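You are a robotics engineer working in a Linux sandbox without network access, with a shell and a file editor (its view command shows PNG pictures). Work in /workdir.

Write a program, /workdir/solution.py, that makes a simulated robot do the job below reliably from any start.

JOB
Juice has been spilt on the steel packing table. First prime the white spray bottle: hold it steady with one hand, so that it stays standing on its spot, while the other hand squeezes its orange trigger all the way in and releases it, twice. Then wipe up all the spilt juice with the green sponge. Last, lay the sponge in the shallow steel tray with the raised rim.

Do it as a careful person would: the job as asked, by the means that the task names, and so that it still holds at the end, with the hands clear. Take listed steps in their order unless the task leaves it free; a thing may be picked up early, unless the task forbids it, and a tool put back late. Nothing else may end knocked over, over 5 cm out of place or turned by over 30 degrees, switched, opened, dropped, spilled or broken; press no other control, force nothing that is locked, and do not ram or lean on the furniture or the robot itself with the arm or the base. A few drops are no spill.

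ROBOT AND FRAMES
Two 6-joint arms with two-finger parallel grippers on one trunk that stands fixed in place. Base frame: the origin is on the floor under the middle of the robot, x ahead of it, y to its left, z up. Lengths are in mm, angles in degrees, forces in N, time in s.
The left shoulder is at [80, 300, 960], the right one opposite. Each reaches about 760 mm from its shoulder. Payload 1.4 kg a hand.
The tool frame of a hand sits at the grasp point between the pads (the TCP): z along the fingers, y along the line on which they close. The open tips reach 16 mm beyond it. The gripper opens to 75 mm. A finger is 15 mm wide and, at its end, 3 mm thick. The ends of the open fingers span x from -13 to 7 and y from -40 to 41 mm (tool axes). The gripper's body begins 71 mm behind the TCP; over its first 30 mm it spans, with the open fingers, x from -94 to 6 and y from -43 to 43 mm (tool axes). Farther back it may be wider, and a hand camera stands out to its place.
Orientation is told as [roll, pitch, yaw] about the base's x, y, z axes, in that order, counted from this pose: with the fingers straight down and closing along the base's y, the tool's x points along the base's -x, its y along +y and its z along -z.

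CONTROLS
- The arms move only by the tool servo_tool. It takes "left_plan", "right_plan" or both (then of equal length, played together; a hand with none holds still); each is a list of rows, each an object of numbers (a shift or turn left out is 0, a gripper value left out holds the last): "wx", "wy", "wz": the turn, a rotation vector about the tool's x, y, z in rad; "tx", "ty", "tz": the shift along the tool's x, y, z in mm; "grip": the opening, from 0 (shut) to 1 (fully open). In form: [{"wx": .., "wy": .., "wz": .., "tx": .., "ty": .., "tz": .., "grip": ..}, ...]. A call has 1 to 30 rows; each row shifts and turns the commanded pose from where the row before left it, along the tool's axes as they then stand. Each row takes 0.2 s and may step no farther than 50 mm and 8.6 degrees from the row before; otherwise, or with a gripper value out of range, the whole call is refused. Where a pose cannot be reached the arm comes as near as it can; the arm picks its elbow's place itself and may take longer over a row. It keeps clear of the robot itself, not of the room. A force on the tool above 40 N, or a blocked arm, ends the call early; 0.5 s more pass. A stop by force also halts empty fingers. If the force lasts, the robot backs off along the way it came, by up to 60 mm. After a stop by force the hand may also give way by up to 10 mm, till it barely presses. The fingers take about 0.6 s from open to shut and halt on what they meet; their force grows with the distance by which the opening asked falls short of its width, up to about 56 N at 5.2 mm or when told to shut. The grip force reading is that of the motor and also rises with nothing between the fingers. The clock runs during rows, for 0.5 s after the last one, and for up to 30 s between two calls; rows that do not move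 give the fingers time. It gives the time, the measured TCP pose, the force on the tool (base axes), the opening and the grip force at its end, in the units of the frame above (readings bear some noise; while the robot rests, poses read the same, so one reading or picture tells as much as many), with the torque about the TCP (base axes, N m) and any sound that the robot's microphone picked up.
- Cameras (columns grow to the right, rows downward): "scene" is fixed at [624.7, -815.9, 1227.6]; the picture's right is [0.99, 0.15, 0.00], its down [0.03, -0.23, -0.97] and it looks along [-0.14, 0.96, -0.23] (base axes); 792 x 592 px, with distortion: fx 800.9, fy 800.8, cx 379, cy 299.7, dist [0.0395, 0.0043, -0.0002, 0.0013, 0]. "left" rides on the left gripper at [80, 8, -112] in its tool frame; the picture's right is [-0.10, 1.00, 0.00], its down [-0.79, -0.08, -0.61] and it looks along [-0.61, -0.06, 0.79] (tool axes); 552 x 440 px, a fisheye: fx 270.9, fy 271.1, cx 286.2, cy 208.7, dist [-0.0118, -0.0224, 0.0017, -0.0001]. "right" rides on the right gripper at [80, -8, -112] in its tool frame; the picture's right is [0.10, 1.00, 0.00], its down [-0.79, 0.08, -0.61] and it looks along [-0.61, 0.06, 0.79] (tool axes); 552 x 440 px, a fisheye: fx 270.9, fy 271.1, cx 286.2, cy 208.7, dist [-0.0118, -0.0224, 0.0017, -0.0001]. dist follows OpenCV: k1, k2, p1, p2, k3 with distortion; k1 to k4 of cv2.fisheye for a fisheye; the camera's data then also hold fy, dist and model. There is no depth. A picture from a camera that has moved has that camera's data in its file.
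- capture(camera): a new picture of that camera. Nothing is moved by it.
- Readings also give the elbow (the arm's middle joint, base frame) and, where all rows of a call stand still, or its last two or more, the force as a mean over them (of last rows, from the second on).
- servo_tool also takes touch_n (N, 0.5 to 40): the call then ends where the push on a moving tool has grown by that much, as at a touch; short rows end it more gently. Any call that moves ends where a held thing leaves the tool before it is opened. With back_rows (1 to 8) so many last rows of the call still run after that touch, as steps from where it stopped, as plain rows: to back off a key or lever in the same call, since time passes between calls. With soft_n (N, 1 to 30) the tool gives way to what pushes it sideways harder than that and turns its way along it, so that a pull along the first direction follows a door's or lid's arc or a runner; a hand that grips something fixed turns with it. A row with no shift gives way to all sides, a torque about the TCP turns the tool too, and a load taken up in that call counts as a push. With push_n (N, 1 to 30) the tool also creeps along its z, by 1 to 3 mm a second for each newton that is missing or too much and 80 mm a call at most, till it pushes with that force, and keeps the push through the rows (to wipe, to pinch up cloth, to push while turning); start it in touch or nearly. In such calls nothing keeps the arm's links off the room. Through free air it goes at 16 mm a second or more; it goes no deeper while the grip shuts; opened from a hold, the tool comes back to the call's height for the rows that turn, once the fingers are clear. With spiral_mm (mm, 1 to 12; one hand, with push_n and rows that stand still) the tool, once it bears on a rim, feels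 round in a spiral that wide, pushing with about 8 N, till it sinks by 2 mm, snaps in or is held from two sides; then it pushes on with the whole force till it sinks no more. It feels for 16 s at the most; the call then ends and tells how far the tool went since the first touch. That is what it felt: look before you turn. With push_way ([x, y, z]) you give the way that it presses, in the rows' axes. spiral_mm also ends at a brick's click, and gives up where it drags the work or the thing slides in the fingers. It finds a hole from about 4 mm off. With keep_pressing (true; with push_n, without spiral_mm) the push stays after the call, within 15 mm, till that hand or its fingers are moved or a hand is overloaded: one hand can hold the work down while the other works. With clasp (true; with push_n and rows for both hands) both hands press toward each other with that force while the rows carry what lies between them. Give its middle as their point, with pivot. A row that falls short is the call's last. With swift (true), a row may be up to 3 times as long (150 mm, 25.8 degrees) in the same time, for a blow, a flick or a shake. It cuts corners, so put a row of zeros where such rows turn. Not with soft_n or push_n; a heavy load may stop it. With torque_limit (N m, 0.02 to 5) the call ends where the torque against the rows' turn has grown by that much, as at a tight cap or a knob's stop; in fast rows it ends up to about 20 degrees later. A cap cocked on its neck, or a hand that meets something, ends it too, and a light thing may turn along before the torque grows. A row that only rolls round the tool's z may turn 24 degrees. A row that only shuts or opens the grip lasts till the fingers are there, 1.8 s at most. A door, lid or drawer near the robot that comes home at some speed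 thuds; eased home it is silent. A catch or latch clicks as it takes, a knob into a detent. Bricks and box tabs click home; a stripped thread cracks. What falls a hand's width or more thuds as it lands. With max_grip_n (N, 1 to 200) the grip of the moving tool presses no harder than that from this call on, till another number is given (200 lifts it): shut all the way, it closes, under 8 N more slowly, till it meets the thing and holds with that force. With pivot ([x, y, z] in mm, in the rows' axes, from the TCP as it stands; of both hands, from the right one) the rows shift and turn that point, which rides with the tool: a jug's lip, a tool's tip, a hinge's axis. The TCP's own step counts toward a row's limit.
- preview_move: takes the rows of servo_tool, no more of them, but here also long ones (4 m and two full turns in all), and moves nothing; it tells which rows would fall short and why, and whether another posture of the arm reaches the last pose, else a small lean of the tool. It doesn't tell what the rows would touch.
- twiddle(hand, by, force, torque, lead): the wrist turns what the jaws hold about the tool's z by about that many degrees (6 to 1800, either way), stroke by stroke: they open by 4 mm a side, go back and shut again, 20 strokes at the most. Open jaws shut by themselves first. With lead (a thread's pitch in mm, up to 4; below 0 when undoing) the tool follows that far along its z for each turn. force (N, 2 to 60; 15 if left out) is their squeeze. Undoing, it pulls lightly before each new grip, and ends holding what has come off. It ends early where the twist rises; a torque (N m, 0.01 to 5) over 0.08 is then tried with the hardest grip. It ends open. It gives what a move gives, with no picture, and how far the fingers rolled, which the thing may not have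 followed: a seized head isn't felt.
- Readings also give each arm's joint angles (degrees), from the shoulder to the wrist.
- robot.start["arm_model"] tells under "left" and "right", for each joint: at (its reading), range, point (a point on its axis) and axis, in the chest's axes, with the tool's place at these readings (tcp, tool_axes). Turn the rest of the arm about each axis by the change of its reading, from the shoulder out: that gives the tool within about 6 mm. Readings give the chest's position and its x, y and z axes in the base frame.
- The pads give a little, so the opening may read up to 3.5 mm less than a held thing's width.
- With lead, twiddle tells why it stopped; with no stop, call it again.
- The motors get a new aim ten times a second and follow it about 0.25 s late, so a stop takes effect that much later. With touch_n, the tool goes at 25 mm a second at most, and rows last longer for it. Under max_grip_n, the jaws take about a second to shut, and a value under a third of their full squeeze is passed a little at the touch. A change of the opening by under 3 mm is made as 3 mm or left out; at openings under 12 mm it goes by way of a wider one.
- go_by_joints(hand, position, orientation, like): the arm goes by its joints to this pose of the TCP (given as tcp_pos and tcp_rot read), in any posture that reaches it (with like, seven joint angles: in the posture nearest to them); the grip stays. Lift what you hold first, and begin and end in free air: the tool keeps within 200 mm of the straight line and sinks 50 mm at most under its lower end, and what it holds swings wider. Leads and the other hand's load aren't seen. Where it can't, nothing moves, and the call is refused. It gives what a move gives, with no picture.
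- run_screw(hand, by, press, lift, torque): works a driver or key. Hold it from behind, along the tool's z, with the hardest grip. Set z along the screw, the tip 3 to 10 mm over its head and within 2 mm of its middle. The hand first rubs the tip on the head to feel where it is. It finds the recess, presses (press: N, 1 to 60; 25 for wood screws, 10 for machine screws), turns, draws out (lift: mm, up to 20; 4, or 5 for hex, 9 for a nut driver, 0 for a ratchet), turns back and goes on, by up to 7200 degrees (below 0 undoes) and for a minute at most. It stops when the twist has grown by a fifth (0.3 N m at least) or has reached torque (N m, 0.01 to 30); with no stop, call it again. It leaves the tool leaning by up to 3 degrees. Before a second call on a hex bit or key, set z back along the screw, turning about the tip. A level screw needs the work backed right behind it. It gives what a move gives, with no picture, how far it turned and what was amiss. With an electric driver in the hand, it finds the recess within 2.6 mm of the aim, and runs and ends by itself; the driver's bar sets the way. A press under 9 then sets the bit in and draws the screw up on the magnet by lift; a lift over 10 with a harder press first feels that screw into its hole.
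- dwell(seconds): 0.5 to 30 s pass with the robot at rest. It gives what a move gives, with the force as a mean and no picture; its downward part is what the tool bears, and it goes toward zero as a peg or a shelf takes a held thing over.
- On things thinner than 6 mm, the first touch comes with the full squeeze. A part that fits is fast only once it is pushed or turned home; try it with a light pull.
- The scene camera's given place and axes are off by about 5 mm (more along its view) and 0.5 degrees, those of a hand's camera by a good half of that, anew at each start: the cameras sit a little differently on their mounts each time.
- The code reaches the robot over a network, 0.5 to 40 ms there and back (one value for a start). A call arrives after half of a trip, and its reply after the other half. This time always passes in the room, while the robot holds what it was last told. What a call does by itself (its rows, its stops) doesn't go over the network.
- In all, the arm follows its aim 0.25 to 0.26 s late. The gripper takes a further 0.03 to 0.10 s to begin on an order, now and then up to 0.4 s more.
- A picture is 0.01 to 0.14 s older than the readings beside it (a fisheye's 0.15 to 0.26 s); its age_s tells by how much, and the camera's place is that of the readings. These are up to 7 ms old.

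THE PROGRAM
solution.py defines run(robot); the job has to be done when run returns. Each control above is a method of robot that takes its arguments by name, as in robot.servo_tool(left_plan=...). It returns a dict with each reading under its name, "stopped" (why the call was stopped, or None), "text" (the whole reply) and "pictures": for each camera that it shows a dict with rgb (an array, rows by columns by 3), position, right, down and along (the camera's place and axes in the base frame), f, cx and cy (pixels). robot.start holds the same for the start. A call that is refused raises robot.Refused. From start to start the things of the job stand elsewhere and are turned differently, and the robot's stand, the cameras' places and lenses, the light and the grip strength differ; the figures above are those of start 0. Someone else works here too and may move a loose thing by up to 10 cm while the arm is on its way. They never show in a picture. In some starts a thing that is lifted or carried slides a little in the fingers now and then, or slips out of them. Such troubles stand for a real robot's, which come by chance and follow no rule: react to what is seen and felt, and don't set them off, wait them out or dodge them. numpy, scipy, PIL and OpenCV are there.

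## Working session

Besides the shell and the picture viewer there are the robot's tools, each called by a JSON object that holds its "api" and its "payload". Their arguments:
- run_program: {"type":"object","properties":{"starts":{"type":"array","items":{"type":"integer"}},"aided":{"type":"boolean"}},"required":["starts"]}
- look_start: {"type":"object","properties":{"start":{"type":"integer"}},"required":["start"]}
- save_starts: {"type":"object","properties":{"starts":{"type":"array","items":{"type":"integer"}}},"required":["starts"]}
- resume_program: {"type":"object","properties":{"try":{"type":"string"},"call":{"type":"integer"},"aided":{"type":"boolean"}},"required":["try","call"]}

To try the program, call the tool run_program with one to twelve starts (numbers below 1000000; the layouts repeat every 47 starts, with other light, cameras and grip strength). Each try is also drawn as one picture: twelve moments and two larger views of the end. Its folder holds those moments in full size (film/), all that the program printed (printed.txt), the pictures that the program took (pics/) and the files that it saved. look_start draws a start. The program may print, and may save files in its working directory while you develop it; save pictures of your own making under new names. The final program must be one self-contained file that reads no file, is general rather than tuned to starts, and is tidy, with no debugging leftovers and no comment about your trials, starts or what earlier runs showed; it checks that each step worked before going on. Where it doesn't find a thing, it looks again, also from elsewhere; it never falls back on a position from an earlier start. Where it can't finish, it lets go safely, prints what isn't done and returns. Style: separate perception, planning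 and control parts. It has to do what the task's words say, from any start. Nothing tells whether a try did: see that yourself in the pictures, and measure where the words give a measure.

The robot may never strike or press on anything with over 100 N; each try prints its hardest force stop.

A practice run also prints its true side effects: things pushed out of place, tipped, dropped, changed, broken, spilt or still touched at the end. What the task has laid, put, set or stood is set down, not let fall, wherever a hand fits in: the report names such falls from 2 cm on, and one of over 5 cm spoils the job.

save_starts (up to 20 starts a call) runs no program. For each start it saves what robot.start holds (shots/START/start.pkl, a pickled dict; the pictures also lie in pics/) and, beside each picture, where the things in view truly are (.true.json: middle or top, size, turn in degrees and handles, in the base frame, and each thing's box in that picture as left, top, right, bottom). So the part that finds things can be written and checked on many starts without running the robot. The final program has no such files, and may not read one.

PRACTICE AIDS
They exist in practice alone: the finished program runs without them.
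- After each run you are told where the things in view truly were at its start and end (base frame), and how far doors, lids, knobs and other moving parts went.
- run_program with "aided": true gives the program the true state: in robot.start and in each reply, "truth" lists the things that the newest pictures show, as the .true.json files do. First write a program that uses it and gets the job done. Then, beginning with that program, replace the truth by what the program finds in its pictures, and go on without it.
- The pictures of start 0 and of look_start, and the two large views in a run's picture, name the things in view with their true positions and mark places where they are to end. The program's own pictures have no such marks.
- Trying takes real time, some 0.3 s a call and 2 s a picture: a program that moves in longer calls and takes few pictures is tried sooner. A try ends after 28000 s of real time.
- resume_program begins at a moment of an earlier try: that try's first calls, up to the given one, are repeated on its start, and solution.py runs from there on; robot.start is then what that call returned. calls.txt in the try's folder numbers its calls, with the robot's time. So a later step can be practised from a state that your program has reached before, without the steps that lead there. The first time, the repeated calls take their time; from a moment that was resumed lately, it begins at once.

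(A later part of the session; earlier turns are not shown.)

```bash
cd /workdir && ./build.sh && wc -l solution.py src/*.py dev/logger.py && cat build.sh && cat dev/logger.py && cat src/g_job.py
```

```text
2039 solution.py
  2039 solution.py
   169 src/a_geometry.py
   166 src/b_shapes.py
   266 src/c_vision.py
   412 src/d_find.py
   456 src/e_plan.py
   133 src/f_control.py
   395 src/g_job.py
    42 dev/logger.py
  4078 total
#!/bin/sh
# build.sh [prime|wipe]
cd /workdir && cat src/*.py dev/logger.py > solution.py
[ "$1" = prime ] && echo "Wiper.wipe = Wiper.put_away = lambda s: None" >> solution.py
[ "$1" = wipe ] && echo "Primer.prime = lambda s: s.worker.survey(['bottle'], BOTTLE_VIEWS)" >> solution.py
python3 -m py_compile solution.py && wc -l solution.py

import pickle as _pickle, time as _time
class _Log:
    def __init__(s, robot):
        s._r = robot; s.start = robot.start; s.Refused = robot.Refused; s.log = [("start", {}, robot.start)]
    def __getattr__(s, name):
        f = getattr(s._r, name)
        def g(**kw):
            r = f(**kw); s.log.append((name, kw, r)); return r
        return g
    def dump(s):
        _pickle.dump([(a, b, dict(c)) for a, b, c in s.log], open("log.pkl", "wb"))
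_inner_run = run
def run(robot):
    global _LOG
    _LOG = r = _Log(robot)
    try: _inner_run(r)
    finally:
        r.dump(); print("cpu", round(_time.process_time(), 1), "calls", len(r.log))
_LINES=[]
def LOG(*a):
    np.set_printoptions(precision=1,suppress=True,linewidth=200,legacy='1.25')
    open("log.txt","a").write("%d %.0fs "%(len(_LOG.log)-1,[r for _,_,r in _LOG.log if "time_s" in r][-1]["time_s"])+" ".join(str(round(x,2)) if isinstance(x,float) else str(x) for x in a)+"\n")
_VIEWS=[]
_look0=Eyes.look
def _look(s,hand):
    v=_look0(s,hand);e=s.estimate
    _VIEWS.append(dict(call=len(_LOG.log)-1,hand=hand,frame=v.frame.copy(),hidden=np.packbits(v.hidden),places={n:e.place(n) for n in e.known},tools={h:s.arms.tool(h) for h in HANDS},state=e.state.copy(),spill=s.spill))
    _pickle.dump(_VIEWS,open("views.pkl","wb"))
    return v
Eyes.look=_look
def DESC(T): z=T[:3,2];return 'az%d dip%d r%d z%d'%(round(bearing(z)),round(-np.degrees(np.arcsin(z[2]))),round(np.degrees(abs(np.arcsin(T[2,1])))),T[2,3])
def TRUTH(tag,hand):
    if "truth" not in _LOG.start: return
    T={t['name']:t for t in _LOG.capture(camera=hand)["truth"]};o=[]
    b=T.get('spray bottle');t=T.get('third spray bottle trigger');g=T.get('sponge')
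    if 'sponge' in tag:
        if g:o+=[np.array(g['centre']),g.get('top_z')]
    else:
        if b:o+=[np.array(b['centre']),'yaw',b.get('yaw'),'tilt',b.get('tilt'),'foot',b['foot_top_z'][0]]
        if t:o+=['trig',t['now']]
    LOG("TRUTH",tag,*o)


# Poses for the left and the right hand from which to look, in the order in which they are tried.
TABLE_VIEWS = [(pose(aim(-25, 58), (370, 150, 1120)), pose(aim(10, 58), (370, -190, 1120))),
               (pose(aim(-45, 62), (340, 90, 1120)), pose(aim(30, 64), (330, -230, 1120))),
               (pose(aim(-5, 66), (310, 210, 1110)), pose(aim(-12, 50), (390, -120, 1150)))]
BOTTLE_VIEWS = [(pose(aim(-10, 22), (360, 220, 1150)), pose(aim(40, 22), (340, -100, 1150))),
                (pose(aim(-35, 26), (380, 350, 1170)), pose(aim(20, 26), (330, 0, 1190))),
                (pose(aim(-30, 15), (330, 120, 1130)), pose(aim(45, 15), (380, -230, 1130)))]
PARKED = {hand: pose(aim(0, 58), (330, SIDE[hand] * 340, 1150)) for hand in HANDS}


class Worker:
    """Looks round, and takes hold of things, moves them and lets go of them."""

    def __init__(self, robot):
        self.arms = Arms(robot)
        self.eyes, self.estimate = Eyes(self.arms), self.arms.estimate
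        self.random = np.random.default_rng(0)
        self.loads, self.ways_out, self.entries = {}, {}, {}
        self.table = None

    def scene(self):
        return Scene({name: self.estimate.place(name) for name in self.estimate.known},
                     {hand: self.estimate.offsets(hand).copy() for hand in HANDS}, self.eyes.spill)

    def travel(self, hand, tool, watched=None):
        """Takes a hand to a pose through free air, keeping an eye on a thing there over the last stretch."""
        here = self.arms.tool(hand)
        if max(gap(here, tool)) < 12:
            return
        way = find_way(self.scene(), hand, solve(hand, here)[0], solve(hand, tool)[0],
                       self.arms.balls(OTHER[hand]), self.random)
        for distance in (150, 95, 45) if watched else ():
            count = np.argmax([gap(frame, tool)[0] < distance for frame in way])
            if count:
                self.go(hand, way[:count])
                self.confirm(hand, watched, in_passing=True)
                way = way[count:]
        self.go(hand, way)

    def go(self, hand, way):
        if not self.arms.follow(hand, way):
            raise Setback(f"the {hand} hand was stopped on its way")

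    def look_from(self, tools):
        for hand, tool in zip(HANDS, tools):
            with suppress(Setback):
                self.travel(hand, tool)
        return [self.eyes.look(hand) for hand in HANDS]

    def survey(self, names, vantages):
        """Looks from one pair of poses after the other until all the named things are found."""
        for tools in vantages:
            views = self.look_from(tools)
            if "sealer" in self.estimate.known:
                for view in views:
                    self.eyes.track("sealer", view)
            else:
                self.eyes.find("sealer", views)
            names = [name for name in names if not self.eyes.find(name, views)]
            if not names:
                return views
        raise Setback("not found: " + ", ".join(names))

    def look_round(self):
        for hand in HANDS:
            tool = self.arms.tool(hand)
            if tool[2, 3] < TABLE_Z + 100:
                self.arms.follow(hand, [pose(aim(bearing(-tool[:3, 0]), 85), (*tool[:2, 3], TABLE_Z + 115))])
        self.survey(["sponge", "tray", "spill"], TABLE_VIEWS)
        self.table = self.eyes.table()

    def confirm(self, hand, name, in_passing=False):
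        """Makes sure with a hand's camera that a thing still stands where it was seen.
        In passing, the thing may be out of view."""
        expected = self.estimate.place(name)
        if not self.eyes.refresh(name, [self.eyes.look(hand)]) and not in_passing:
            raise Setback(f"the {name} is not where it was")
        if max(gap(expected, self.estimate.place(name))) > (20 if in_passing else 12):
            raise Setback(f"the {name} has moved")

    def close_in(self, hand, name, stages, entry=FULL_OPENING, leeway=6.0):
        """Takes the hand, opened to entry, through poses in a thing's frame, looking at the thing at each."""
        if OTHER[hand] not in self.loads:
            self.travel(OTHER[hand], PARKED[OTHER[hand]])
        self.travel(hand, self.estimate.place(name) @ stages[0], name if name == "bottle" else None)
        self.confirm(hand, name)
        self.ways_out[hand], self.entries[hand] = self.estimate.place(name) @ stages[0], entry
        self.arms.open_to(hand, entry)
        for stage in stages[1:]:
            self.arms.settle(hand, self.estimate.place(name) @ stage, leeway)
            self.confirm(hand, name)
            self.line_up(hand, name, stage, leeway)

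    def line_up(self, hand, name, stage, leeway=6.0):
        if not self.arms.settle(hand, self.estimate.place(name) @ stage, leeway):
            raise Setback(f"the {hand} hand did not get to the {name}")

    def load_pose(self, load):
        return self.arms.tool(load.hand) @ inverse(load.grasp)

    def check_hold(self, load):
        if self.arms.grip_force(load.hand) < 2.5 or self.arms.opening(load.hand) < load.opening - 12:
            raise Setback(f"the {load.name} is not in the hand")

    def let_go(self, hand):
        """Lowers what the hand holds until it rests on something, opens the hand and backs away.
        A bottle that has slipped may still hang on the fingers by its head."""
        load = self.loads.pop(hand, None)
        if load and (self.arms.holds(hand) or load.name == "bottle"):
            self.arms.relax(hand, self.load_pose(load)[2, 3] - TABLE_Z)
            TRUTH("lowered " + load.name, hand)
            self.estimate.move(load.name, self.load_pose(load), 5)
            self.arms.open_to(hand, load.opening + 10)
        if hand in self.ways_out:
            self.arms.open_to(hand, self.entries[hand])
            self.arms.follow(hand, [self.ways_out.pop(hand)], 12)
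        self.arms.open_to(hand, FULL_OPENING)

    def attempt(self, title, step):
        """Tries a step until it works, letting go after each setback; tells whether it did."""
        for _ in range(6):
            try:
                step()
                return True
            except (Setback, self.arms.robot.Refused) as setback:
                print(f"{title}: {setback}")
                LOG("SETBACK", title, setback)
                for hand in sorted(HANDS, key=self.loads.__contains__):
                    self.let_go(hand)
        return False


class Primer:
    """Primes the bottle with both hands."""

    HOLD_FORCE, CARRY_FORCE, SQUEEZE_FORCE = 20, 36, 45

    def __init__(self, worker):
        self.worker, self.arms, self.estimate = worker, worker.arms, worker.estimate
        self.spot, self.squeezes = None, 0

    def close_in(self, hand, grasp):
        stages = grasp.tool @ shift(z=[-STANDOFF, -45, -24, -12, 0])
        on_body = grasp.tool[2, 3] < NECK_HEIGHT - 30
        self.worker.close_in(hand, "bottle", stages, grasp.entry, 11.0 if on_body else 6.0)

    def take_hold(self, hand, hold, force):
        self.close_in(hand, hold)
        bottle = self.estimate.place("bottle")
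        if self.spot is None:
            self.spot = bottle
        self.arms.grip(hand, hold.width + 12)
        if abs(self.arms.grip(hand, 0, force) - hold.width) > 10:
            raise Setback("the hand has not closed on the bottle")
        LOG("hold", hold.width, self.arms.opening(hand), self.arms.grip_force(hand))
        self.estimate.move("bottle", bottle, 4)
        self.worker.confirm(hand, "bottle")
        grasp = inverse(self.estimate.place("bottle")) @ self.arms.tool(hand)
        self.worker.loads[hand] = Load("bottle", hand, grasp, self.arms.opening(hand))
        return self.worker.loads[hand]

    def take_weight(self, load, height):
        """Pulls upward until the soft arm bears the bottle and has it about that far off the table."""
        for _ in range(12):
            self.arms.nudge(load.hand, 13 * UP, 7)
            self.worker.check_hold(load)
            if self.worker.load_pose(load)[2, 3] > TABLE_Z + height - 6:
                return
        raise Setback("the bottle does not come off the table")

    def move_bottle(self, goal):
        """Turns the standing bottle to goal or, if that is elsewhere, takes it there barely off the table."""
        worker, arms = self.worker, self.arms
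        hand, hold = plan_carry(worker.scene(), goal)
        LOG("carry", hand, DESC(hold.tool), difference(goal, self.estimate.place("bottle"))[[0, 1, 5]] * [1, 1, 57])
        lift = carry_height(self.estimate.place("bottle"), goal)
        load = self.take_hold(hand, hold, self.CARRY_FORCE)
        start = self.estimate.place("bottle")
        arrived = False
        for frame in find_carry(worker.scene(), load, start, goal if lift else pose(goal[:3, :3], start[:3, 3]), lift):
            if not arrived:
                self.take_weight(load, lift)
            higher = np.clip(worker.load_pose(load)[2, 3] - frame[2, 3], 0, 5)
            arrived = arms.settle(hand, shift(z=higher) @ frame @ load.grasp)
            self.estimate.move("bottle", worker.load_pose(load), 1.5)
            worker.ways_out[hand] = self.estimate.place("bottle") @ load.grasp @ shift(z=-STANDOFF)
            TRUTH("carried %s %.0f w%.1f" % (arrived, worker.load_pose(load)[2, 3], arms.opening(hand)), hand) if lift else 0
            worker.check_hold(load)
            if gap(worker.load_pose(load), frame)[0] > 30:
                raise Setback("the bottle does not follow its way")
        worker.let_go(hand)
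        TRUTH("released", hand)

    def squeeze(self, hand, grasp):
        """One squeeze and release. The hand follows the trigger, so that the finger behind the neck stays put."""
        arms, start = self.arms, self.arms.tool(hand)
        backward = -start[:3, 1] * np.sign(grasp.tool[0, 1])

        def step(travel, opening):
            tool = arms.by_wrist(hand, start[:3, 3] + backward * travel / 2)
            arms.servo(hand, [self.estimate.reading(hand, tool)], [opening], max_grip_n=self.SQUEEZE_FORCE)

        for travel in np.linspace(0, TRIGGER_STROKE, 4):
            step(travel, grasp.width - 1 - travel)
        width = arms.grip(hand, 0, self.SQUEEZE_FORCE)
        LOG("squeezed", grasp.width, width, arms.grip_force(hand))
        TRUTH("squeezed", hand)
        for travel in np.linspace(TRIGGER_STROKE, 0, 3)[1:]:
            step(travel, grasp.width - travel)
        arms.grip(hand, FULL_OPENING)
        if not 2 * COLLAR_RADIUS + 4 < width < grasp.width - TRIGGER_STROKE + 3:
            raise Setback("the trigger has not gone all the way in")
        self.squeezes += 1

    def prepare(self):
        """Finds the bottle and sees to it that both hands can get at it; returns the plan for them."""
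        for _ in range(4):
            self.worker.survey(["bottle"], BOTTLE_VIEWS)
            here = self.estimate.place("bottle")
            plan = plan_priming(self.worker.scene(), here if self.spot is None else self.spot, self.worker.random)
            LOG("plan", plan.cost, plan.holder, DESC(plan.hold.tool), "|", DESC(plan.squeeze.tool))
            if np.allclose(plan.stand, here):
                return plan
            away, turned = gap(plan.stand, here)
            print(f"The two hands cannot both get at the bottle as it stands; for the priming it is "
                  f"moved by {away:.0f} mm and turned by {turned:.0f} degrees.")
            self.move_bottle(plan.stand)
        raise Setback("the bottle will not stand where both hands can get at it")

    def prime(self):
        worker = self.worker
        if self.squeezes == 2:
            return
        plan = self.prepare()
        load, hand = self.take_hold(plan.holder, plan.hold, self.HOLD_FORCE), OTHER[plan.holder]
        worker.travel(hand, self.estimate.place("bottle") @ plan.squeeze.tool @ shift(z=-STANDOFF))
        worker.confirm(hand, "bottle")
        grasp = plan_squeeze(worker.scene(), hand, plan.squeeze, self.arms.balls(load.hand))
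        LOG("squeeze", DESC(grasp.tool))
        self.close_in(hand, grasp)
        while self.squeezes < 2:
            worker.check_hold(load)
            worker.line_up(hand, "bottle", grasp.tool)
            self.squeeze(hand, grasp)
            self.estimate.move("bottle", self.estimate.place("bottle"), 2)
            worker.confirm(hand, "bottle")
        worker.let_go(hand)
        worker.travel(hand, PARKED[hand])
        worker.let_go(load.hand)

    def put_back(self):
        """Sees to it that the bottle is left standing as it was found."""
        for _ in range(0 if self.spot is None else 3):
            self.worker.survey(["bottle"], BOTTLE_VIEWS)
            scene = self.worker.scene()
            LOG("astray", *gap(scene.places["bottle"], self.spot))
            if max(gap(scene.places["bottle"], self.spot)) < ON_SPOT:
                return
            self.move_bottle(plan_return(scene, self.spot))
        if self.spot is not None:
            raise Setback("the bottle will not go back on its spot")


class Wiper:
    """Wipes up the spill and puts the sponge away."""

    OVER_TABLE, OVER_RIM, PRESS = 17.0, TRAY_SIZE[2] + 13, 12.0

    def __init__(self, worker):
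        self.worker, self.arms, self.estimate = worker, worker.arms, worker.estimate

    def take_sponge(self, load):
        LOG("sponge grasp", load.hand, load.grasp[:3, 2:].T.ravel())
        self.worker.close_in(load.hand, "sponge", shift(z=[70, 36, 0]) @ load.grasp)
        self.arms.grip(load.hand, load.opening)
        LOG("sponge held", self.arms.opening(load.hand), self.arms.grip_force(load.hand))
        self.worker.loads[load.hand] = load
        self.worker.check_hold(load)

    def guide(self, load, frames, step):
        """Takes the sponge through poses. Its giving way in the fingers may end a move as if it were lost."""
        for _ in range(8):
            through = self.arms.follow(load.hand, [frame @ load.grasp for frame in frames], step)
            self.worker.ways_out[load.hand] = shift(z=TABLE_Z + 95 - self.arms.tool(load.hand)[2, 3]) @ self.arms.tool(load.hand)
            self.worker.check_hold(load)
            if through:
                return
            if "left the tool" not in self.arms.readings["text"]:
                break
            frames = frames[np.argmin([sum(gap(frame, self.worker.load_pose(load))) for frame in frames]):]
        raise Setback("the sponge was stopped on its way")

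    def carry(self, load, start, goal, height):
        """Lifts the sponge to height and takes it over goal."""
        path = find_carry(self.worker.scene(), load, start, goal, height)
        self.guide(load, path[:1], 10)
        self.arms.settle(load.hand, path[0] @ load.grasp)
        self.guide(load, path[1:], 15)
        self.arms.settle(load.hand, path[-1] @ load.grasp)

    def lower(self, load, goal):
        self.guide(load, [shift(z=-2) @ goal], 5)

    def wipe_once(self, wet):
        worker, use = self.worker, partial(plan_strokes, wet)
        height = self.OVER_RIM if self.in_tray() else self.OVER_TABLE
        load = plan_sponge_grasp(worker.scene(), use, height)
        self.take_sponge(load)
        strokes = poses_for(use, worker.scene(), load)
        rest, = poses_for(partial(plan_rest, worker.table), worker.scene(), load)
        self.carry(load, self.estimate.place("sponge"), strokes[0], height)
        self.lower(load, strokes[0])
        self.guide(load, [shift(z=-self.PRESS) @ worker.load_pose(load)], 6)
        sunk = shift(z=worker.load_pose(load)[2, 3] - TABLE_Z)
        LOG("pressed", sunk[2, 3], self.arms.readings[load.hand + "_ft_force"], len(strokes))
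        self.guide(load, [sunk @ frame for frame in strokes + strokes[::-1]], 10)
        LOG("wiped", worker.load_pose(load)[:3, 3] - strokes[0][:3, 3], self.arms.readings[load.hand + "_ft_force"], self.arms.grip_force(load.hand))
        self.arms.relax(load.hand)
        self.carry(load, strokes[0], rest, self.OVER_TABLE)
        self.lower(load, rest)
        worker.let_go(load.hand)

    def look_over(self):
        """Finds sponge and tray anew, and the bottle if it shows."""
        views = self.worker.survey(["sponge", "tray"], TABLE_VIEWS)
        self.worker.eyes.refresh("bottle", views)
        return views

    def inspect(self):
        """The points where juice shows, and those of the spill that are hidden."""
        views, others = self.look_over(), TABLE_VIEWS[1:]
        while self.in_tray() and others and len(self.worker.eyes.juice(views)[1]):
            views += self.worker.look_from(others.pop(0))
        return self.worker.eyes.juice(views)

    def wipe(self):
        wet, hidden = self.inspect()
        if len(wet):
            self.wipe_once(np.vstack([wet, hidden]))
            if len(self.inspect()[0]):
                raise Setback("some juice is left")

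    def in_tray(self):
        corners = apply(inverse(self.estimate.place("tray")) @ self.estimate.place("sponge"), SPONGE[0].corners)
        return (np.abs(corners[:, :2]) < TRAY_SIZE[:2] / 2 - 10).all()

    def tray_has_moved(self, hand):
        """Looks at the tray with a hand that is free."""
        position = TABLE_VIEWS[0][HANDS.index(hand)][:3, 3]
        with suppress(Setback):
            self.worker.travel(hand, pose(aim(bearing(self.estimate.place("tray")[:3, 3] - position), 56), position))
        return self.worker.eyes.tray_has_moved(self.worker.eyes.look(hand))

    def put_away(self):
        """Lays the sponge in the tray; if no hand gets from the one to the other, it is brought nearer."""
        worker, use = self.worker, plan_laying
        self.look_over()
        if self.in_tray():
            return
        try:
            load = plan_sponge_grasp(worker.scene(), use, self.OVER_RIM)
        except Setback:
            use = partial(plan_rest, worker.table)
            load = plan_sponge_grasp(worker.scene(), use, self.OVER_RIM)
        self.take_sponge(load)
        goal = self.estimate.place("sponge")
        for _ in range(3):
            start, goal = goal, poses_for(use, worker.scene(), load)[0]
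            self.carry(load, start, goal, self.OVER_RIM)
            if not self.tray_has_moved(OTHER[load.hand]):
                break
        self.lower(load, goal)
        worker.let_go(load.hand)
        self.look_over()
        if not self.in_tray():
            raise Setback("the sponge does not lie in the tray")


def run(robot):
    worker = Worker(robot)
    primer, wiper = Primer(worker), Wiper(worker)
    finding, priming = "finding the things", "priming the bottle"
    steps = [(finding, worker.look_round, None),
             (priming, primer.prime, finding),
             ("leaving the bottle on its spot", primer.put_back, None),
             ("wiping up the juice", wiper.wipe, priming),
             ("laying the sponge in the tray", wiper.put_away, priming)]
    undone = []
    # The resting sponge may hide some juice, so the last two steps are gone over again once it is away.
    for title, step, prerequisite in steps + steps[-2:]:
        if title not in undone and (prerequisite in undone or not worker.attempt(title, step)):
            undone.append(title)
    print("Not done: " + ", ".join(undone) if undone else "Done.")
```

{"api": "run_program", "payload": {"starts": [323,324,325,326,327,328,329,330,331,332,333,334], "aided": false}}

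```text
start 323: the program ran to its end; ended at 563 s after 385 calls; force stops 0; side effects: none; picture: runs/026_start323/film.png
truly, at the start (base frame, mm): spray bottle middle [712.0, 262.0, 1035.0], turned -27.0 degrees; third spray bottle trigger middle [679.0, 279.0, 1125.0], turned to -0.0 degrees (shut 0.0, open 20.0); sponge middle [480.0, 180.0, 915.0]; shallow steel tray middle [569.0, -125.0, 911.0], turned 171.0 degrees; label scale print button middle [542.0, -438.0, 919.0], slid to -0.0 (shut 0.0, open 3.0); label scale tare button middle [542.0, -472.0, 919.0], slid to -0.0 (shut 0.0, open 3.0); label scale middle [652.0, -380.0, 909.0], turned -90.0 degrees; label scale pan middle [676.0, -380.0, 929.0], slid to 0.2 (shut 0.0, open 9.0); rye loaf middle [485.0, -650.0, 937.0], turned 20.0 degrees
truly, at the end (base frame, mm): spray bottle middle [715.0, 258.0, 1035.0], turned -18.0 degrees; third spray bottle trigger middle [680.0, 269.0, 1125.0], turned to -0.0 degrees (shut 0.0, open 20.0); sponge middle [570.0, -122.0, 919.0]; shallow steel tray middle [569.0, -125.0, 911.0], turned 171.0 degrees; label scale print button middle [542.0, -438.0, 919.0], slid to -0.0 (shut 0.0, open 3.0); label scale tare button middle [542.0, -472.0, 919.0], slid to -0.0 (shut 0.0, open 3.0); label scale middle [652.0, -380.0, 909.0], turned -90.0 degrees; label scale pan middle [676.0, -380.0, 929.0], slid to 0.2 (shut 0.0, open 9.0); bag sealer bar middle [763.0, 73.0, 1019.0], turned to 22.0 degrees (shut 0.0, open 22.0)
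truly, parts that move: third spray bottle trigger turns from 0 (shut) to 20 (open) degrees: -0 at the start, -0 to 20 on the way, -0 at the end; label scale print button slides from 0 (shut) to 3 (open) mm: -0 at the start, -0 to -0 on the way, -0 at the end; label scale tare button slides from 0 (shut) to 3 (open) mm: -0 at the start, -0 to -0 on the way, -0 at the end; label scale pan slides from 0 (shut) to 9 (open) mm: 0.2 at the start, 0.2 to 0.2 on the way, 0.2 at the end; bag sealer bar turns from 0 (shut) to 22 (open) degrees: 22 at the start, 22 to 22 on the way, 22 at the end; stopcock turns from 90 (shut) to 0 (open) degrees: 0 at the start, 0 to 0 on the way, 0 at the end
The two hands cannot both get at the bottle as it stands; for the priming it is moved by 117 mm and turned by 0 degrees.
Done.
cpu 129.2 calls 386

start 324: the program ran to its end; ended at 84 s after 20 calls; force stops 0; side effects: none; picture: runs/026_start324/film.png
truly, at the start (base frame, mm): spray bottle middle [821.0, 183.0, 1035.0], turned 179.0 degrees; third spray bottle trigger middle [857.0, 182.0, 1125.0], turned to -0.0 degrees (shut 0.0, open 20.0); sponge middle [480.0, 130.0, 915.0]; shallow steel tray middle [618.0, -201.0, 911.0], turned -2.0 degrees; label scale print button middle [596.0, -488.0, 919.0], slid to -0.0 (shut 0.0, open 3.0); label scale tare button middle [596.0, -522.0, 919.0], slid to -0.0 (shut 0.0, open 3.0); label scale middle [706.0, -430.0, 909.0], turned -90.0 degrees; label scale pan middle [730.0, -430.0, 929.0], slid to 0.2 (shut 0.0, open 9.0)
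truly, at the end (base frame, mm): spray bottle middle [821.0, 183.0, 1035.0], turned 179.0 degrees; third spray bottle trigger middle [857.0, 182.0, 1125.0], turned to -0.0 degrees (shut 0.0, open 20.0); sponge middle [480.0, 130.0, 915.0]; shallow steel tray middle [618.0, -201.0, 911.0], turned -2.0 degrees
truly, parts that move: third spray bottle trigger turns from 0 (shut) to 20 (open) degrees: -0 at the start, -0 to -0 on the way, -0 at the end; label scale print button slides from 0 (shut) to 3 (open) mm: -0 at the start, -0 to -0 on the way, -0 at the end; label scale tare button slides from 0 (shut) to 3 (open) mm: -0 at the start, -0 to -0 on the way, -0 at the end; label scale pan slides from 0 (shut) to 9 (open) mm: 0.2 at the start, 0.2 to 0.2 on the way, 0.2 at the end; bag sealer bar turns from 0 (shut) to 22 (open) degrees: 22 at the start, 22 to 22 on the way, 22 at the end
priming the bottle: no way was found for both hands to get at the bottle
priming the bottle: no way was found for both hands to get at the bottle
priming the bottle: no way was found for both hands to get at the bottle
priming the bottle: no way was found for both hands to get at the bottle
priming the bottle: no way was found for both hands to get at the bottle
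priming the bottle: no way was found for both hands to get at the bottle
Not done: priming the bottle, wiping up the juice, laying the sponge in the tray
cpu 82.6 calls 21

start 325: the program ran to its end; ended at 290 s after 168 calls; force stops 0; side effects: none; picture: runs/026_start325/film.png
truly, at the start (base frame, mm): spray bottle middle [644.0, 120.0, 1035.0], turned -119.0 degrees; third spray bottle trigger middle [662.0, 152.0, 1125.0], turned to -0.0 degrees (shut 0.0, open 20.0); sponge middle [480.0, 80.0, 915.0]; shallow steel tray middle [558.0, -260.0, 911.0], turned 171.0 degrees; label scale print button middle [534.0, -538.0, 919.0], slid to -0.0 (shut 0.0, open 3.0); label scale tare button middle [534.0, -572.0, 919.0], slid to -0.0 (shut 0.0, open 3.0); label scale middle [644.0, -480.0, 909.0], turned -90.0 degrees; label scale pan middle [668.0, -480.0, 929.0], slid to 0.2 (shut 0.0, open 9.0)
truly, at the end (base frame, mm): spray bottle middle [644.0, 121.0, 1035.0], turned -120.0 degrees; third spray bottle trigger middle [662.0, 152.0, 1125.0], turned to -0.0 degrees (shut 0.0, open 20.0); sponge middle [553.0, -256.0, 919.0]; shallow steel tray middle [558.0, -260.0, 911.0], turned 171.0 degrees; bag sealer bar middle [763.0, -27.0, 1019.0], turned to 22.0 degrees (shut 0.0, open 22.0); label scale print button middle [534.0, -538.0, 919.0], slid to -0.0 (shut 0.0, open 3.0)
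truly, parts that move: third spray bottle trigger turns from 0 (shut) to 20 (open) degrees: -0 at the start, -0 to 20 on the way, -0 at the end; label scale print button slides from 0 (shut) to 3 (open) mm: -0 at the start, -0 to -0 on the way, -0 at the end; label scale tare button slides from 0 (shut) to 3 (open) mm: -0 at the start, -0 to -0 on the way, -0 at the end; label scale pan slides from 0 (shut) to 9 (open) mm: 0.2 at the start, 0.2 to 0.2 on the way, 0.2 at the end; bag sealer bar turns from 0 (shut) to 22 (open) degrees: 22 at the start, 22 to 22 on the way, 22 at the end; stopcock turns from 90 (shut) to 0 (open) degrees: 0 at the start, 0 to 0 on the way, 0 at the end
Done.
cpu 83.9 calls 169

start 326: the program ran to its end; ended at 272 s after 157 calls; force stops 0; side effects: none; picture: runs/026_start326/film.png
truly, at the start (base frame, mm): spray bottle middle [622.0, 168.0, 1035.0], turned 29.0 degrees; third spray bottle trigger middle [590.0, 150.0, 1125.0], turned to -0.0 degrees (shut 0.0, open 20.0); sponge middle [480.0, 130.0, 915.0]; shallow steel tray middle [512.0, -207.0, 911.0], turned 12.0 degrees; label scale print button middle [601.0, -488.0, 919.0], slid to -0.0 (shut 0.0, open 3.0); label scale tare button middle [601.0, -522.0, 919.0], slid to -0.0 (shut 0.0, open 3.0); label scale middle [711.0, -430.0, 909.0], turned -90.0 degrees
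truly, at the end (base frame, mm): spray bottle middle [622.0, 169.0, 1035.0], turned 31.0 degrees; third spray bottle trigger middle [590.0, 151.0, 1125.0], turned to -0.0 degrees (shut 0.0, open 20.0); sponge middle [513.0, -204.0, 919.0]; shallow steel tray middle [512.0, -207.0, 911.0], turned 12.0 degrees; bag sealer bar middle [763.0, 23.0, 1019.0], turned to 22.0 degrees (shut 0.0, open 22.0); label scale print button middle [601.0, -488.0, 919.0], slid to -0.0 (shut 0.0, open 3.0)
truly, parts that move: third spray bottle trigger turns from 0 (shut) to 20 (open) degrees: -0 at the start, -0 to 20 on the way, -0 at the end; label scale print button slides from 0 (shut) to 3 (open) mm: -0 at the start, -0 to -0 on the way, -0 at the end; label scale tare button slides from 0 (shut) to 3 (open) mm: -0 at the start, -0 to -0 on the way, -0 at the end; bag sealer bar turns from 0 (shut) to 22 (open) degrees: 22 at the start, 22 to 22 on the way, 22 at the end; stopcock turns from 90 (shut) to 0 (open) degrees: 0 at the start, 0 to 0 on the way, 0 at the end; label scale pan slides from 0 (shut) to 9 (open) mm: 0.2 at the start, 0.2 to 0.2 on the way, 0.2 at the end
Done.
cpu 88.0 calls 158

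start 327: the program ran to its end; ended at 297 s after 169 calls; force stops 0; side effects: none; picture: runs/026_start327/film.png
truly, at the start (base frame, mm): spray bottle middle [602.0, 189.0, 1035.0], turned 170.0 degrees; third spray bottle trigger middle [638.0, 182.0, 1125.0], turned to -0.0 degrees (shut 0.0, open 20.0); sponge middle [480.0, 130.0, 915.0]; shallow steel tray middle [581.0, -189.0, 911.0], turned 162.0 degrees; label scale print button middle [612.0, -488.0, 919.0], slid to -0.0 (shut 0.0, open 3.0); label scale tare button middle [612.0, -522.0, 919.0], slid to -0.0 (shut 0.0, open 3.0); label scale middle [722.0, -430.0, 909.0], turned -90.0 degrees
truly, at the end (base frame, mm): spray bottle middle [612.0, 180.0, 1035.0], turned 176.0 degrees; third spray bottle trigger middle [649.0, 177.0, 1125.0], turned to -0.0 degrees (shut 0.0, open 20.0); sponge middle [587.0, -183.0, 919.0]; shallow steel tray middle [581.0, -189.0, 911.0], turned 161.0 degrees; bag sealer bar middle [763.0, 23.0, 1019.0], turned to 22.0 degrees (shut 0.0, open 22.0); label scale print button middle [612.0, -488.0, 919.0], slid to -0.0 (shut 0.0, open 3.0)
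truly, parts that move: third spray bottle trigger turns from 0 (shut) to 20 (open) degrees: -0 at the start, -0 to 20 on the way, -0 at the end; label scale print button slides from 0 (shut) to 3 (open) mm: -0 at the start, -0 to -0 on the way, -0 at the end; label scale tare button slides from 0 (shut) to 3 (open) mm: -0 at the start, -0 to -0 on the way, -0 at the end; bag sealer bar turns from 0 (shut) to 22 (open) degrees: 22 at the start, 22 to 22 on the way, 22 at the end; stopcock turns from 90 (shut) to 0 (open) degrees: 0 at the start, 0 to 0 on the way, 0 at the end; label scale pan slides from 0 (shut) to 9 (open) mm: 0.2 at the start, 0.2 to 0.2 on the way, 0.2 at the end
Done.
cpu 89.4 calls 170

start 328: the program ran to its end; ended at 314 s after 184 calls; force stops 0; side effects: none; picture: runs/026_start328/film.png
truly, at the start (base frame, mm): spray bottle middle [608.0, 135.0, 1035.0], turned -85.0 degrees; third spray bottle trigger middle [605.0, 172.0, 1125.0], turned to -0.0 degrees (shut 0.0, open 20.0); sponge middle [480.0, 130.0, 915.0]; shallow steel tray middle [636.0, -176.0, 911.0], turned -4.0 degrees; label scale print button middle [596.0, -488.0, 919.0], slid to -0.0 (shut 0.0, open 3.0); label scale tare button middle [596.0, -522.0, 919.0], slid to -0.0 (shut 0.0, open 3.0); label scale middle [706.0, -430.0, 909.0], turned -90.0 degrees; label scale pan middle [730.0, -430.0, 929.0], slid to 0.2 (shut 0.0, open 9.0)
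truly, at the end (base frame, mm): spray bottle middle [607.0, 136.0, 1035.0], turned -84.0 degrees; third spray bottle trigger middle [603.0, 172.0, 1125.0], turned to -0.0 degrees (shut 0.0, open 20.0); sponge middle [634.0, -164.0, 919.0]; shallow steel tray middle [636.0, -176.0, 911.0], turned -4.0 degrees; bag sealer bar middle [763.0, 23.0, 1019.0], turned to 22.0 degrees (shut 0.0, open 22.0); label scale print button middle [596.0, -488.0, 919.0], slid to -0.0 (shut 0.0, open 3.0)
truly, parts that move: third spray bottle trigger turns from 0 (shut) to 20 (open) degrees: -0 at the start, -0 to 20 on the way, -0 at the end; label scale print button slides from 0 (shut) to 3 (open) mm: -0 at the start, -0 to -0 on the way, -0 at the end; label scale tare button slides from 0 (shut) to 3 (open) mm: -0 at the start, -0 to -0 on the way, -0 at the end; label scale pan slides from 0 (shut) to 9 (open) mm: 0.2 at the start, 0.2 to 0.2 on the way, 0.2 at the end; bag sealer bar turns from 0 (shut) to 22 (open) degrees: 22 at the start, 22 to 22 on the way, 22 at the end
Done.
cpu 86.7 calls 185

start 329: the program ran to its end; ended at 426 s after 266 calls; force stops 0; side effects: none; picture: runs/026_start329/film.png
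truly, at the start (base frame, mm): spray bottle middle [696.0, 127.0, 1035.0], turned -60.0 degrees; third spray bottle trigger middle [678.0, 159.0, 1125.0], turned to -0.0 degrees (shut 0.0, open 20.0); sponge middle [480.0, 180.0, 915.0]; shallow steel tray middle [595.0, -175.0, 911.0], turned 1.0 degrees; label scale print button middle [605.0, -438.0, 919.0], slid to -0.0 (shut 0.0, open 3.0); label scale tare button middle [605.0, -472.0, 919.0], slid to -0.0 (shut 0.0, open 3.0); label scale middle [715.0, -380.0, 909.0], turned -90.0 degrees; rye loaf middle [548.0, -650.0, 937.0], turned 20.0 degrees; label scale pan middle [739.0, -380.0, 929.0], slid to 0.2 (shut 0.0, open 9.0)
truly, at the end (base frame, mm): spray bottle middle [703.0, 138.0, 1035.0], turned -62.0 degrees; third spray bottle trigger middle [686.0, 170.0, 1125.0], turned to -0.0 degrees (shut 0.0, open 20.0); sponge middle [590.0, -169.0, 919.0]; shallow steel tray middle [595.0, -175.0, 911.0], turned 1.0 degrees; label scale print button middle [605.0, -438.0, 919.0], slid to -0.0 (shut 0.0, open 3.0); bag sealer bar middle [763.0, 73.0, 1019.0], turned to 22.0 degrees (shut 0.0, open 22.0); label scale tare button middle [605.0, -472.0, 919.0], slid to -0.0 (shut 0.0, open 3.0); label scale middle [715.0, -380.0, 909.0], turned -90.0 degrees
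truly, parts that move: third spray bottle trigger turns from 0 (shut) to 20 (open) degrees: -0 at the start, -0 to 20 on the way, -0 at the end; label scale print button slides from 0 (shut) to 3 (open) mm: -0 at the start, -0 to -0 on the way, -0 at the end; label scale tare button slides from 0 (shut) to 3 (open) mm: -0 at the start, -0 to -0 on the way, -0 at the end; label scale pan slides from 0 (shut) to 9 (open) mm: 0.2 at the start, 0.2 to 0.2 on the way, 0.2 at the end; bag sealer bar turns from 0 (shut) to 22 (open) degrees: 22 at the start, 22 to 22 on the way, 22 at the end; stopcock turns from 90 (shut) to 0 (open) degrees: 0 at the start, 0 to 0 on the way, 0 at the end
The two hands cannot both get at the bottle as it stands; for the priming it is moved by 0 mm and turned by 60 degrees.
Done.
cpu 111.1 calls 267

start 330: the program ran to its end; ended at 486 s after 310 calls; force stops 0; side effects: none; picture: runs/026_start330/film.png
truly, at the start (base frame, mm): spray bottle middle [821.0, 216.0, 1035.0], turned -172.0 degrees; third spray bottle trigger middle [858.0, 222.0, 1125.0], turned to -0.0 degrees (shut 0.0, open 20.0); sponge middle [480.0, 130.0, 915.0]; shallow steel tray middle [549.0, -190.0, 911.0], turned 176.0 degrees; label scale print button middle [606.0, -488.0, 919.0], slid to -0.0 (shut 0.0, open 3.0); label scale tare button middle [606.0, -522.0, 919.0], slid to -0.0 (shut 0.0, open 3.0); label scale middle [716.0, -430.0, 909.0], turned -90.0 degrees
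truly, at the end (base frame, mm): spray bottle middle [815.0, 215.0, 1035.0], turned -177.0 degrees; third spray bottle trigger middle [851.0, 217.0, 1125.0], turned to -0.0 degrees (shut 0.0, open 20.0); sponge middle [548.0, -192.0, 919.0]; shallow steel tray middle [549.0, -190.0, 911.0], turned 177.0 degrees; bag sealer bar middle [763.0, 23.0, 1019.0], turned to 22.0 degrees (shut 0.0, open 22.0); label scale print button middle [606.0, -488.0, 919.0], slid to -0.0 (shut 0.0, open 3.0)
truly, parts that move: third spray bottle trigger turns from 0 (shut) to 20 (open) degrees: -0 at the start, -0 to 20 on the way, -0 at the end; label scale print button slides from 0 (shut) to 3 (open) mm: -0 at the start, -0 to -0 on the way, -0 at the end; label scale tare button slides from 0 (shut) to 3 (open) mm: -0 at the start, -0 to -0 on the way, -0 at the end; bag sealer bar turns from 0 (shut) to 22 (open) degrees: 22 at the start, 22 to 22 on the way, 22 at the end; stopcock turns from 90 (shut) to 0 (open) degrees: 0 at the start, 0 to 0 on the way, 0 at the end; label scale pan slides from 0 (shut) to 9 (open) mm: 0.2 at the start, 0.2 to 0.2 on the way, 0.2 at the end
priming the bottle: no way was found for both hands to get at the bottle
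The two hands cannot both get at the bottle as it stands; for the priming it is moved by 167 mm and turned by 30 degrees.
Done.
cpu 123.2 calls 311

start 331: the program ran to its end; ended at 284 s after 166 calls; force stops 0; side effects: none; picture: runs/026_start331/film.png
truly, at the start (base frame, mm): spray bottle middle [604.0, 131.0, 1035.0], turned 10.0 degrees; third spray bottle trigger middle [567.0, 124.0, 1125.0], turned to -0.0 degrees (shut 0.0, open 20.0); sponge middle [480.0, 80.0, 915.0]; shallow steel tray middle [631.0, -234.0, 911.0], turned 176.0 degrees; label scale print button middle [614.0, -538.0, 919.0], slid to -0.0 (shut 0.0, open 3.0); label scale tare button middle [614.0, -572.0, 919.0], slid to -0.0 (shut 0.0, open 3.0)
truly, at the end (base frame, mm): spray bottle middle [602.0, 130.0, 1035.0], turned 11.0 degrees; third spray bottle trigger middle [566.0, 123.0, 1125.0], turned to -0.0 degrees (shut 0.0, open 20.0); sponge middle [633.0, -224.0, 919.0]; shallow steel tray middle [631.0, -234.0, 911.0], turned 176.0 degrees; bag sealer bar middle [763.0, -27.0, 1019.0], turned to 22.0 degrees (shut 0.0, open 22.0)
truly, parts that move: third spray bottle trigger turns from 0 (shut) to 20 (open) degrees: -0 at the start, -0 to 20 on the way, -0 at the end; label scale print button slides from 0 (shut) to 3 (open) mm: -0 at the start, -0 to -0 on the way, -0 at the end; label scale tare button slides from 0 (shut) to 3 (open) mm: -0 at the start, -0 to -0 on the way, -0 at the end; bag sealer bar turns from 0 (shut) to 22 (open) degrees: 22 at the start, 22 to 22 on the way, 22 at the end; stopcock turns from 90 (shut) to 0 (open) degrees: 0 at the start, 0 to 0 on the way, 0 at the end; label scale pan slides from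 0 (shut) to 9 (open) mm: 0.2 at the start, 0.2 to 0.2 on the way, 0.2 at the end
Done.
cpu 83.4 calls 167

start 332: the program ran to its end; ended at 406 s after 244 calls; force stops 0; side effects: none; picture: runs/026_start332/film.png
truly, at the start (base frame, mm): spray bottle middle [651.0, 142.0, 1035.0], turned -140.0 degrees; third spray bottle trigger middle [679.0, 165.0, 1125.0], turned to -0.0 degrees (shut 0.0, open 20.0); sponge middle [430.0, 130.0, 915.0]; shallow steel tray middle [529.0, -197.0, 911.0], turned -1.0 degrees; label scale print button middle [562.0, -488.0, 919.0], slid to -0.0 (shut 0.0, open 3.0); label scale tare button middle [562.0, -522.0, 919.0], slid to -0.0 (shut 0.0, open 3.0); label scale middle [672.0, -430.0, 909.0], turned -90.0 degrees; label scale pan middle [696.0, -430.0, 929.0], slid to 0.2 (shut 0.0, open 9.0); bag sealer bar middle [713.0, 23.0, 1019.0], turned to 22.0 degrees (shut 0.0, open 22.0); rye loaf middle [505.0, -700.0, 937.0], turned 20.0 degrees
truly, at the end (base frame, mm): spray bottle middle [643.0, 145.0, 1035.0], turned -137.0 degrees; third spray bottle trigger middle [670.0, 170.0, 1125.0], turned to -0.0 degrees (shut 0.0, open 20.0); sponge middle [529.0, -199.0, 919.0]; shallow steel tray middle [529.0, -197.0, 911.0], turned -1.0 degrees; bag sealer bar middle [713.0, 23.0, 1019.0], turned to 22.0 degrees (shut 0.0, open 22.0); label scale print button middle [562.0, -488.0, 919.0], slid to -0.0 (shut 0.0, open 3.0); label scale tare button middle [562.0, -522.0, 919.0], slid to -0.0 (shut 0.0, open 3.0); label scale middle [672.0, -430.0, 909.0], turned -90.0 degrees; label scale pan middle [696.0, -430.0, 929.0], slid to 0.2 (shut 0.0, open 9.0)
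truly, parts that move: third spray bottle trigger turns from 0 (shut) to 20 (open) degrees: -0 at the start, -0 to 20 on the way, -0 at the end; label scale print button slides from 0 (shut) to 3 (open) mm: -0 at the start, -0 to -0 on the way, -0 at the end; label scale tare button slides from 0 (shut) to 3 (open) mm: -0 at the start, -0 to -0 on the way, -0 at the end; label scale pan slides from 0 (shut) to 9 (open) mm: 0.2 at the start, 0.2 to 0.2 on the way, 0.2 at the end; bag sealer bar turns from 0 (shut) to 22 (open) degrees: 22 at the start, 22 to 22 on the way, 22 at the end; stopcock turns from 90 (shut) to 0 (open) degrees: 0 at the start, 0 to 0 on the way, 0 at the end
The two hands cannot both get at the bottle as it stands; for the priming it is moved by 0 mm and turned by 30 degrees.
Done.
cpu 119.0 calls 245

start 333: the program ran to its end; ended at 406 s after 236 calls; force stops 0; side effects: none; picture: runs/026_start333/film.png
truly, at the start (base frame, mm): spray bottle middle [545.0, 195.0, 1035.0], turned 112.0 degrees; third spray bottle trigger middle [558.0, 161.0, 1125.0], turned to -0.0 degrees (shut 0.0, open 20.0); sponge middle [430.0, 180.0, 915.0]; shallow steel tray middle [568.0, -160.0, 911.0], turned 136.0 degrees; label scale print button middle [517.0, -471.0, 919.0], slid to -0.0 (shut 0.0, open 3.0); label scale tare button middle [517.0, -505.0, 919.0], slid to -0.0 (shut 0.0, open 3.0); label scale middle [627.0, -413.0, 909.0], turned -90.0 degrees; label scale pan middle [651.0, -413.0, 929.0], slid to 0.2 (shut 0.0, open 9.0); rye loaf middle [460.0, -683.0, 937.0], turned 20.0 degrees
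truly, at the end (base frame, mm): spray bottle middle [545.0, 194.0, 1035.0], turned 111.0 degrees; third spray bottle trigger middle [558.0, 160.0, 1125.0], turned to -0.0 degrees (shut 0.0, open 20.0); sponge middle [573.0, -161.0, 919.0]; shallow steel tray middle [568.0, -160.0, 911.0], turned 136.0 degrees; bag sealer bar middle [713.0, 73.0, 1019.0], turned to 22.0 degrees (shut 0.0, open 22.0); label scale print button middle [517.0, -471.0, 919.0], slid to -0.0 (shut 0.0, open 3.0); label scale middle [627.0, -413.0, 909.0], turned -90.0 degrees; label scale tare button middle [517.0, -505.0, 919.0], slid to -0.0 (shut 0.0, open 3.0); label scale pan middle [651.0, -413.0, 929.0], slid to 0.2 (shut 0.0, open 9.0)
truly, parts that move: third spray bottle trigger turns from 0 (shut) to 20 (open) degrees: -0 at the start, -0 to 20 on the way, -0 at the end; label scale print button slides from 0 (shut) to 3 (open) mm: -0 at the start, -0 to -0 on the way, -0 at the end; label scale tare button slides from 0 (shut) to 3 (open) mm: -0 at the start, -0 to -0 on the way, -0 at the end; label scale pan slides from 0 (shut) to 9 (open) mm: 0.2 at the start, 0.2 to 0.2 on the way, 0.2 at the end; bag sealer bar turns from 0 (shut) to 22 (open) degrees: 22 at the start, 22 to 22 on the way, 22 at the end
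wiping up the juice: some juice is left
laying the sponge in the tray: the right hand did not get to the sponge
laying the sponge in the tray: the right hand did not get to the sponge
Done.
cpu 125.2 calls 237

start 334: the program ran to its end; ended at 426 s after 270 calls; force stops 0; side effects: none; picture: runs/026_start334/film.png
truly, at the start (base frame, mm): spray bottle middle [665.0, 195.0, 1035.0], turned 146.0 degrees; third spray bottle trigger middle [696.0, 174.0, 1125.0], turned to -0.0 degrees (shut 0.0, open 20.0); sponge middle [530.0, 180.0, 915.0]; shallow steel tray middle [576.0, -115.0, 911.0], turned 1.0 degrees; label scale print button middle [594.0, -438.0, 919.0], slid to -0.0 (shut 0.0, open 3.0); label scale tare button middle [594.0, -472.0, 919.0], slid to -0.0 (shut 0.0, open 3.0); label scale middle [704.0, -380.0, 909.0], turned -90.0 degrees; label scale pan middle [728.0, -380.0, 929.0], slid to 0.2 (shut 0.0, open 9.0); rye loaf middle [537.0, -650.0, 937.0], turned 20.0 degrees
truly, at the end (base frame, mm): spray bottle middle [660.0, 195.0, 1035.0], turned 146.0 degrees; third spray bottle trigger middle [691.0, 175.0, 1125.0], turned to -0.0 degrees (shut 0.0, open 20.0); sponge middle [579.0, -112.0, 919.0]; shallow steel tray middle [576.0, -115.0, 911.0], turned 1.0 degrees; label scale print button middle [594.0, -438.0, 919.0], slid to -0.0 (shut 0.0, open 3.0); label scale tare button middle [594.0, -472.0, 919.0], slid to -0.0 (shut 0.0, open 3.0); label scale middle [704.0, -380.0, 909.0], turned -90.0 degrees; label scale pan middle [728.0, -380.0, 929.0], slid to 0.2 (shut 0.0, open 9.0)
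truly, parts that move: third spray bottle trigger turns from 0 (shut) to 20 (open) degrees: -0 at the start, -0 to 20 on the way, -0 at the end; label scale print button slides from 0 (shut) to 3 (open) mm: -0 at the start, -0 to -0 on the way, -0 at the end; label scale tare button slides from 0 (shut) to 3 (open) mm: -0 at the start, -0 to -0 on the way, -0 at the end; label scale pan slides from 0 (shut) to 9 (open) mm: 0.2 at the start, 0.2 to 0.2 on the way, 0.2 at the end; bag sealer bar turns from 0 (shut) to 22 (open) degrees: 22 at the start, 22 to 22 on the way, 22 at the end; stopcock turns from 90 (shut) to 0 (open) degrees: 0 at the start, 0 to 0 on the way, 0 at the end
The two hands cannot both get at the bottle as it stands; for the priming it is moved by 0 mm and turned by 75 degrees.
Done.
cpu 115.0 calls 271
```

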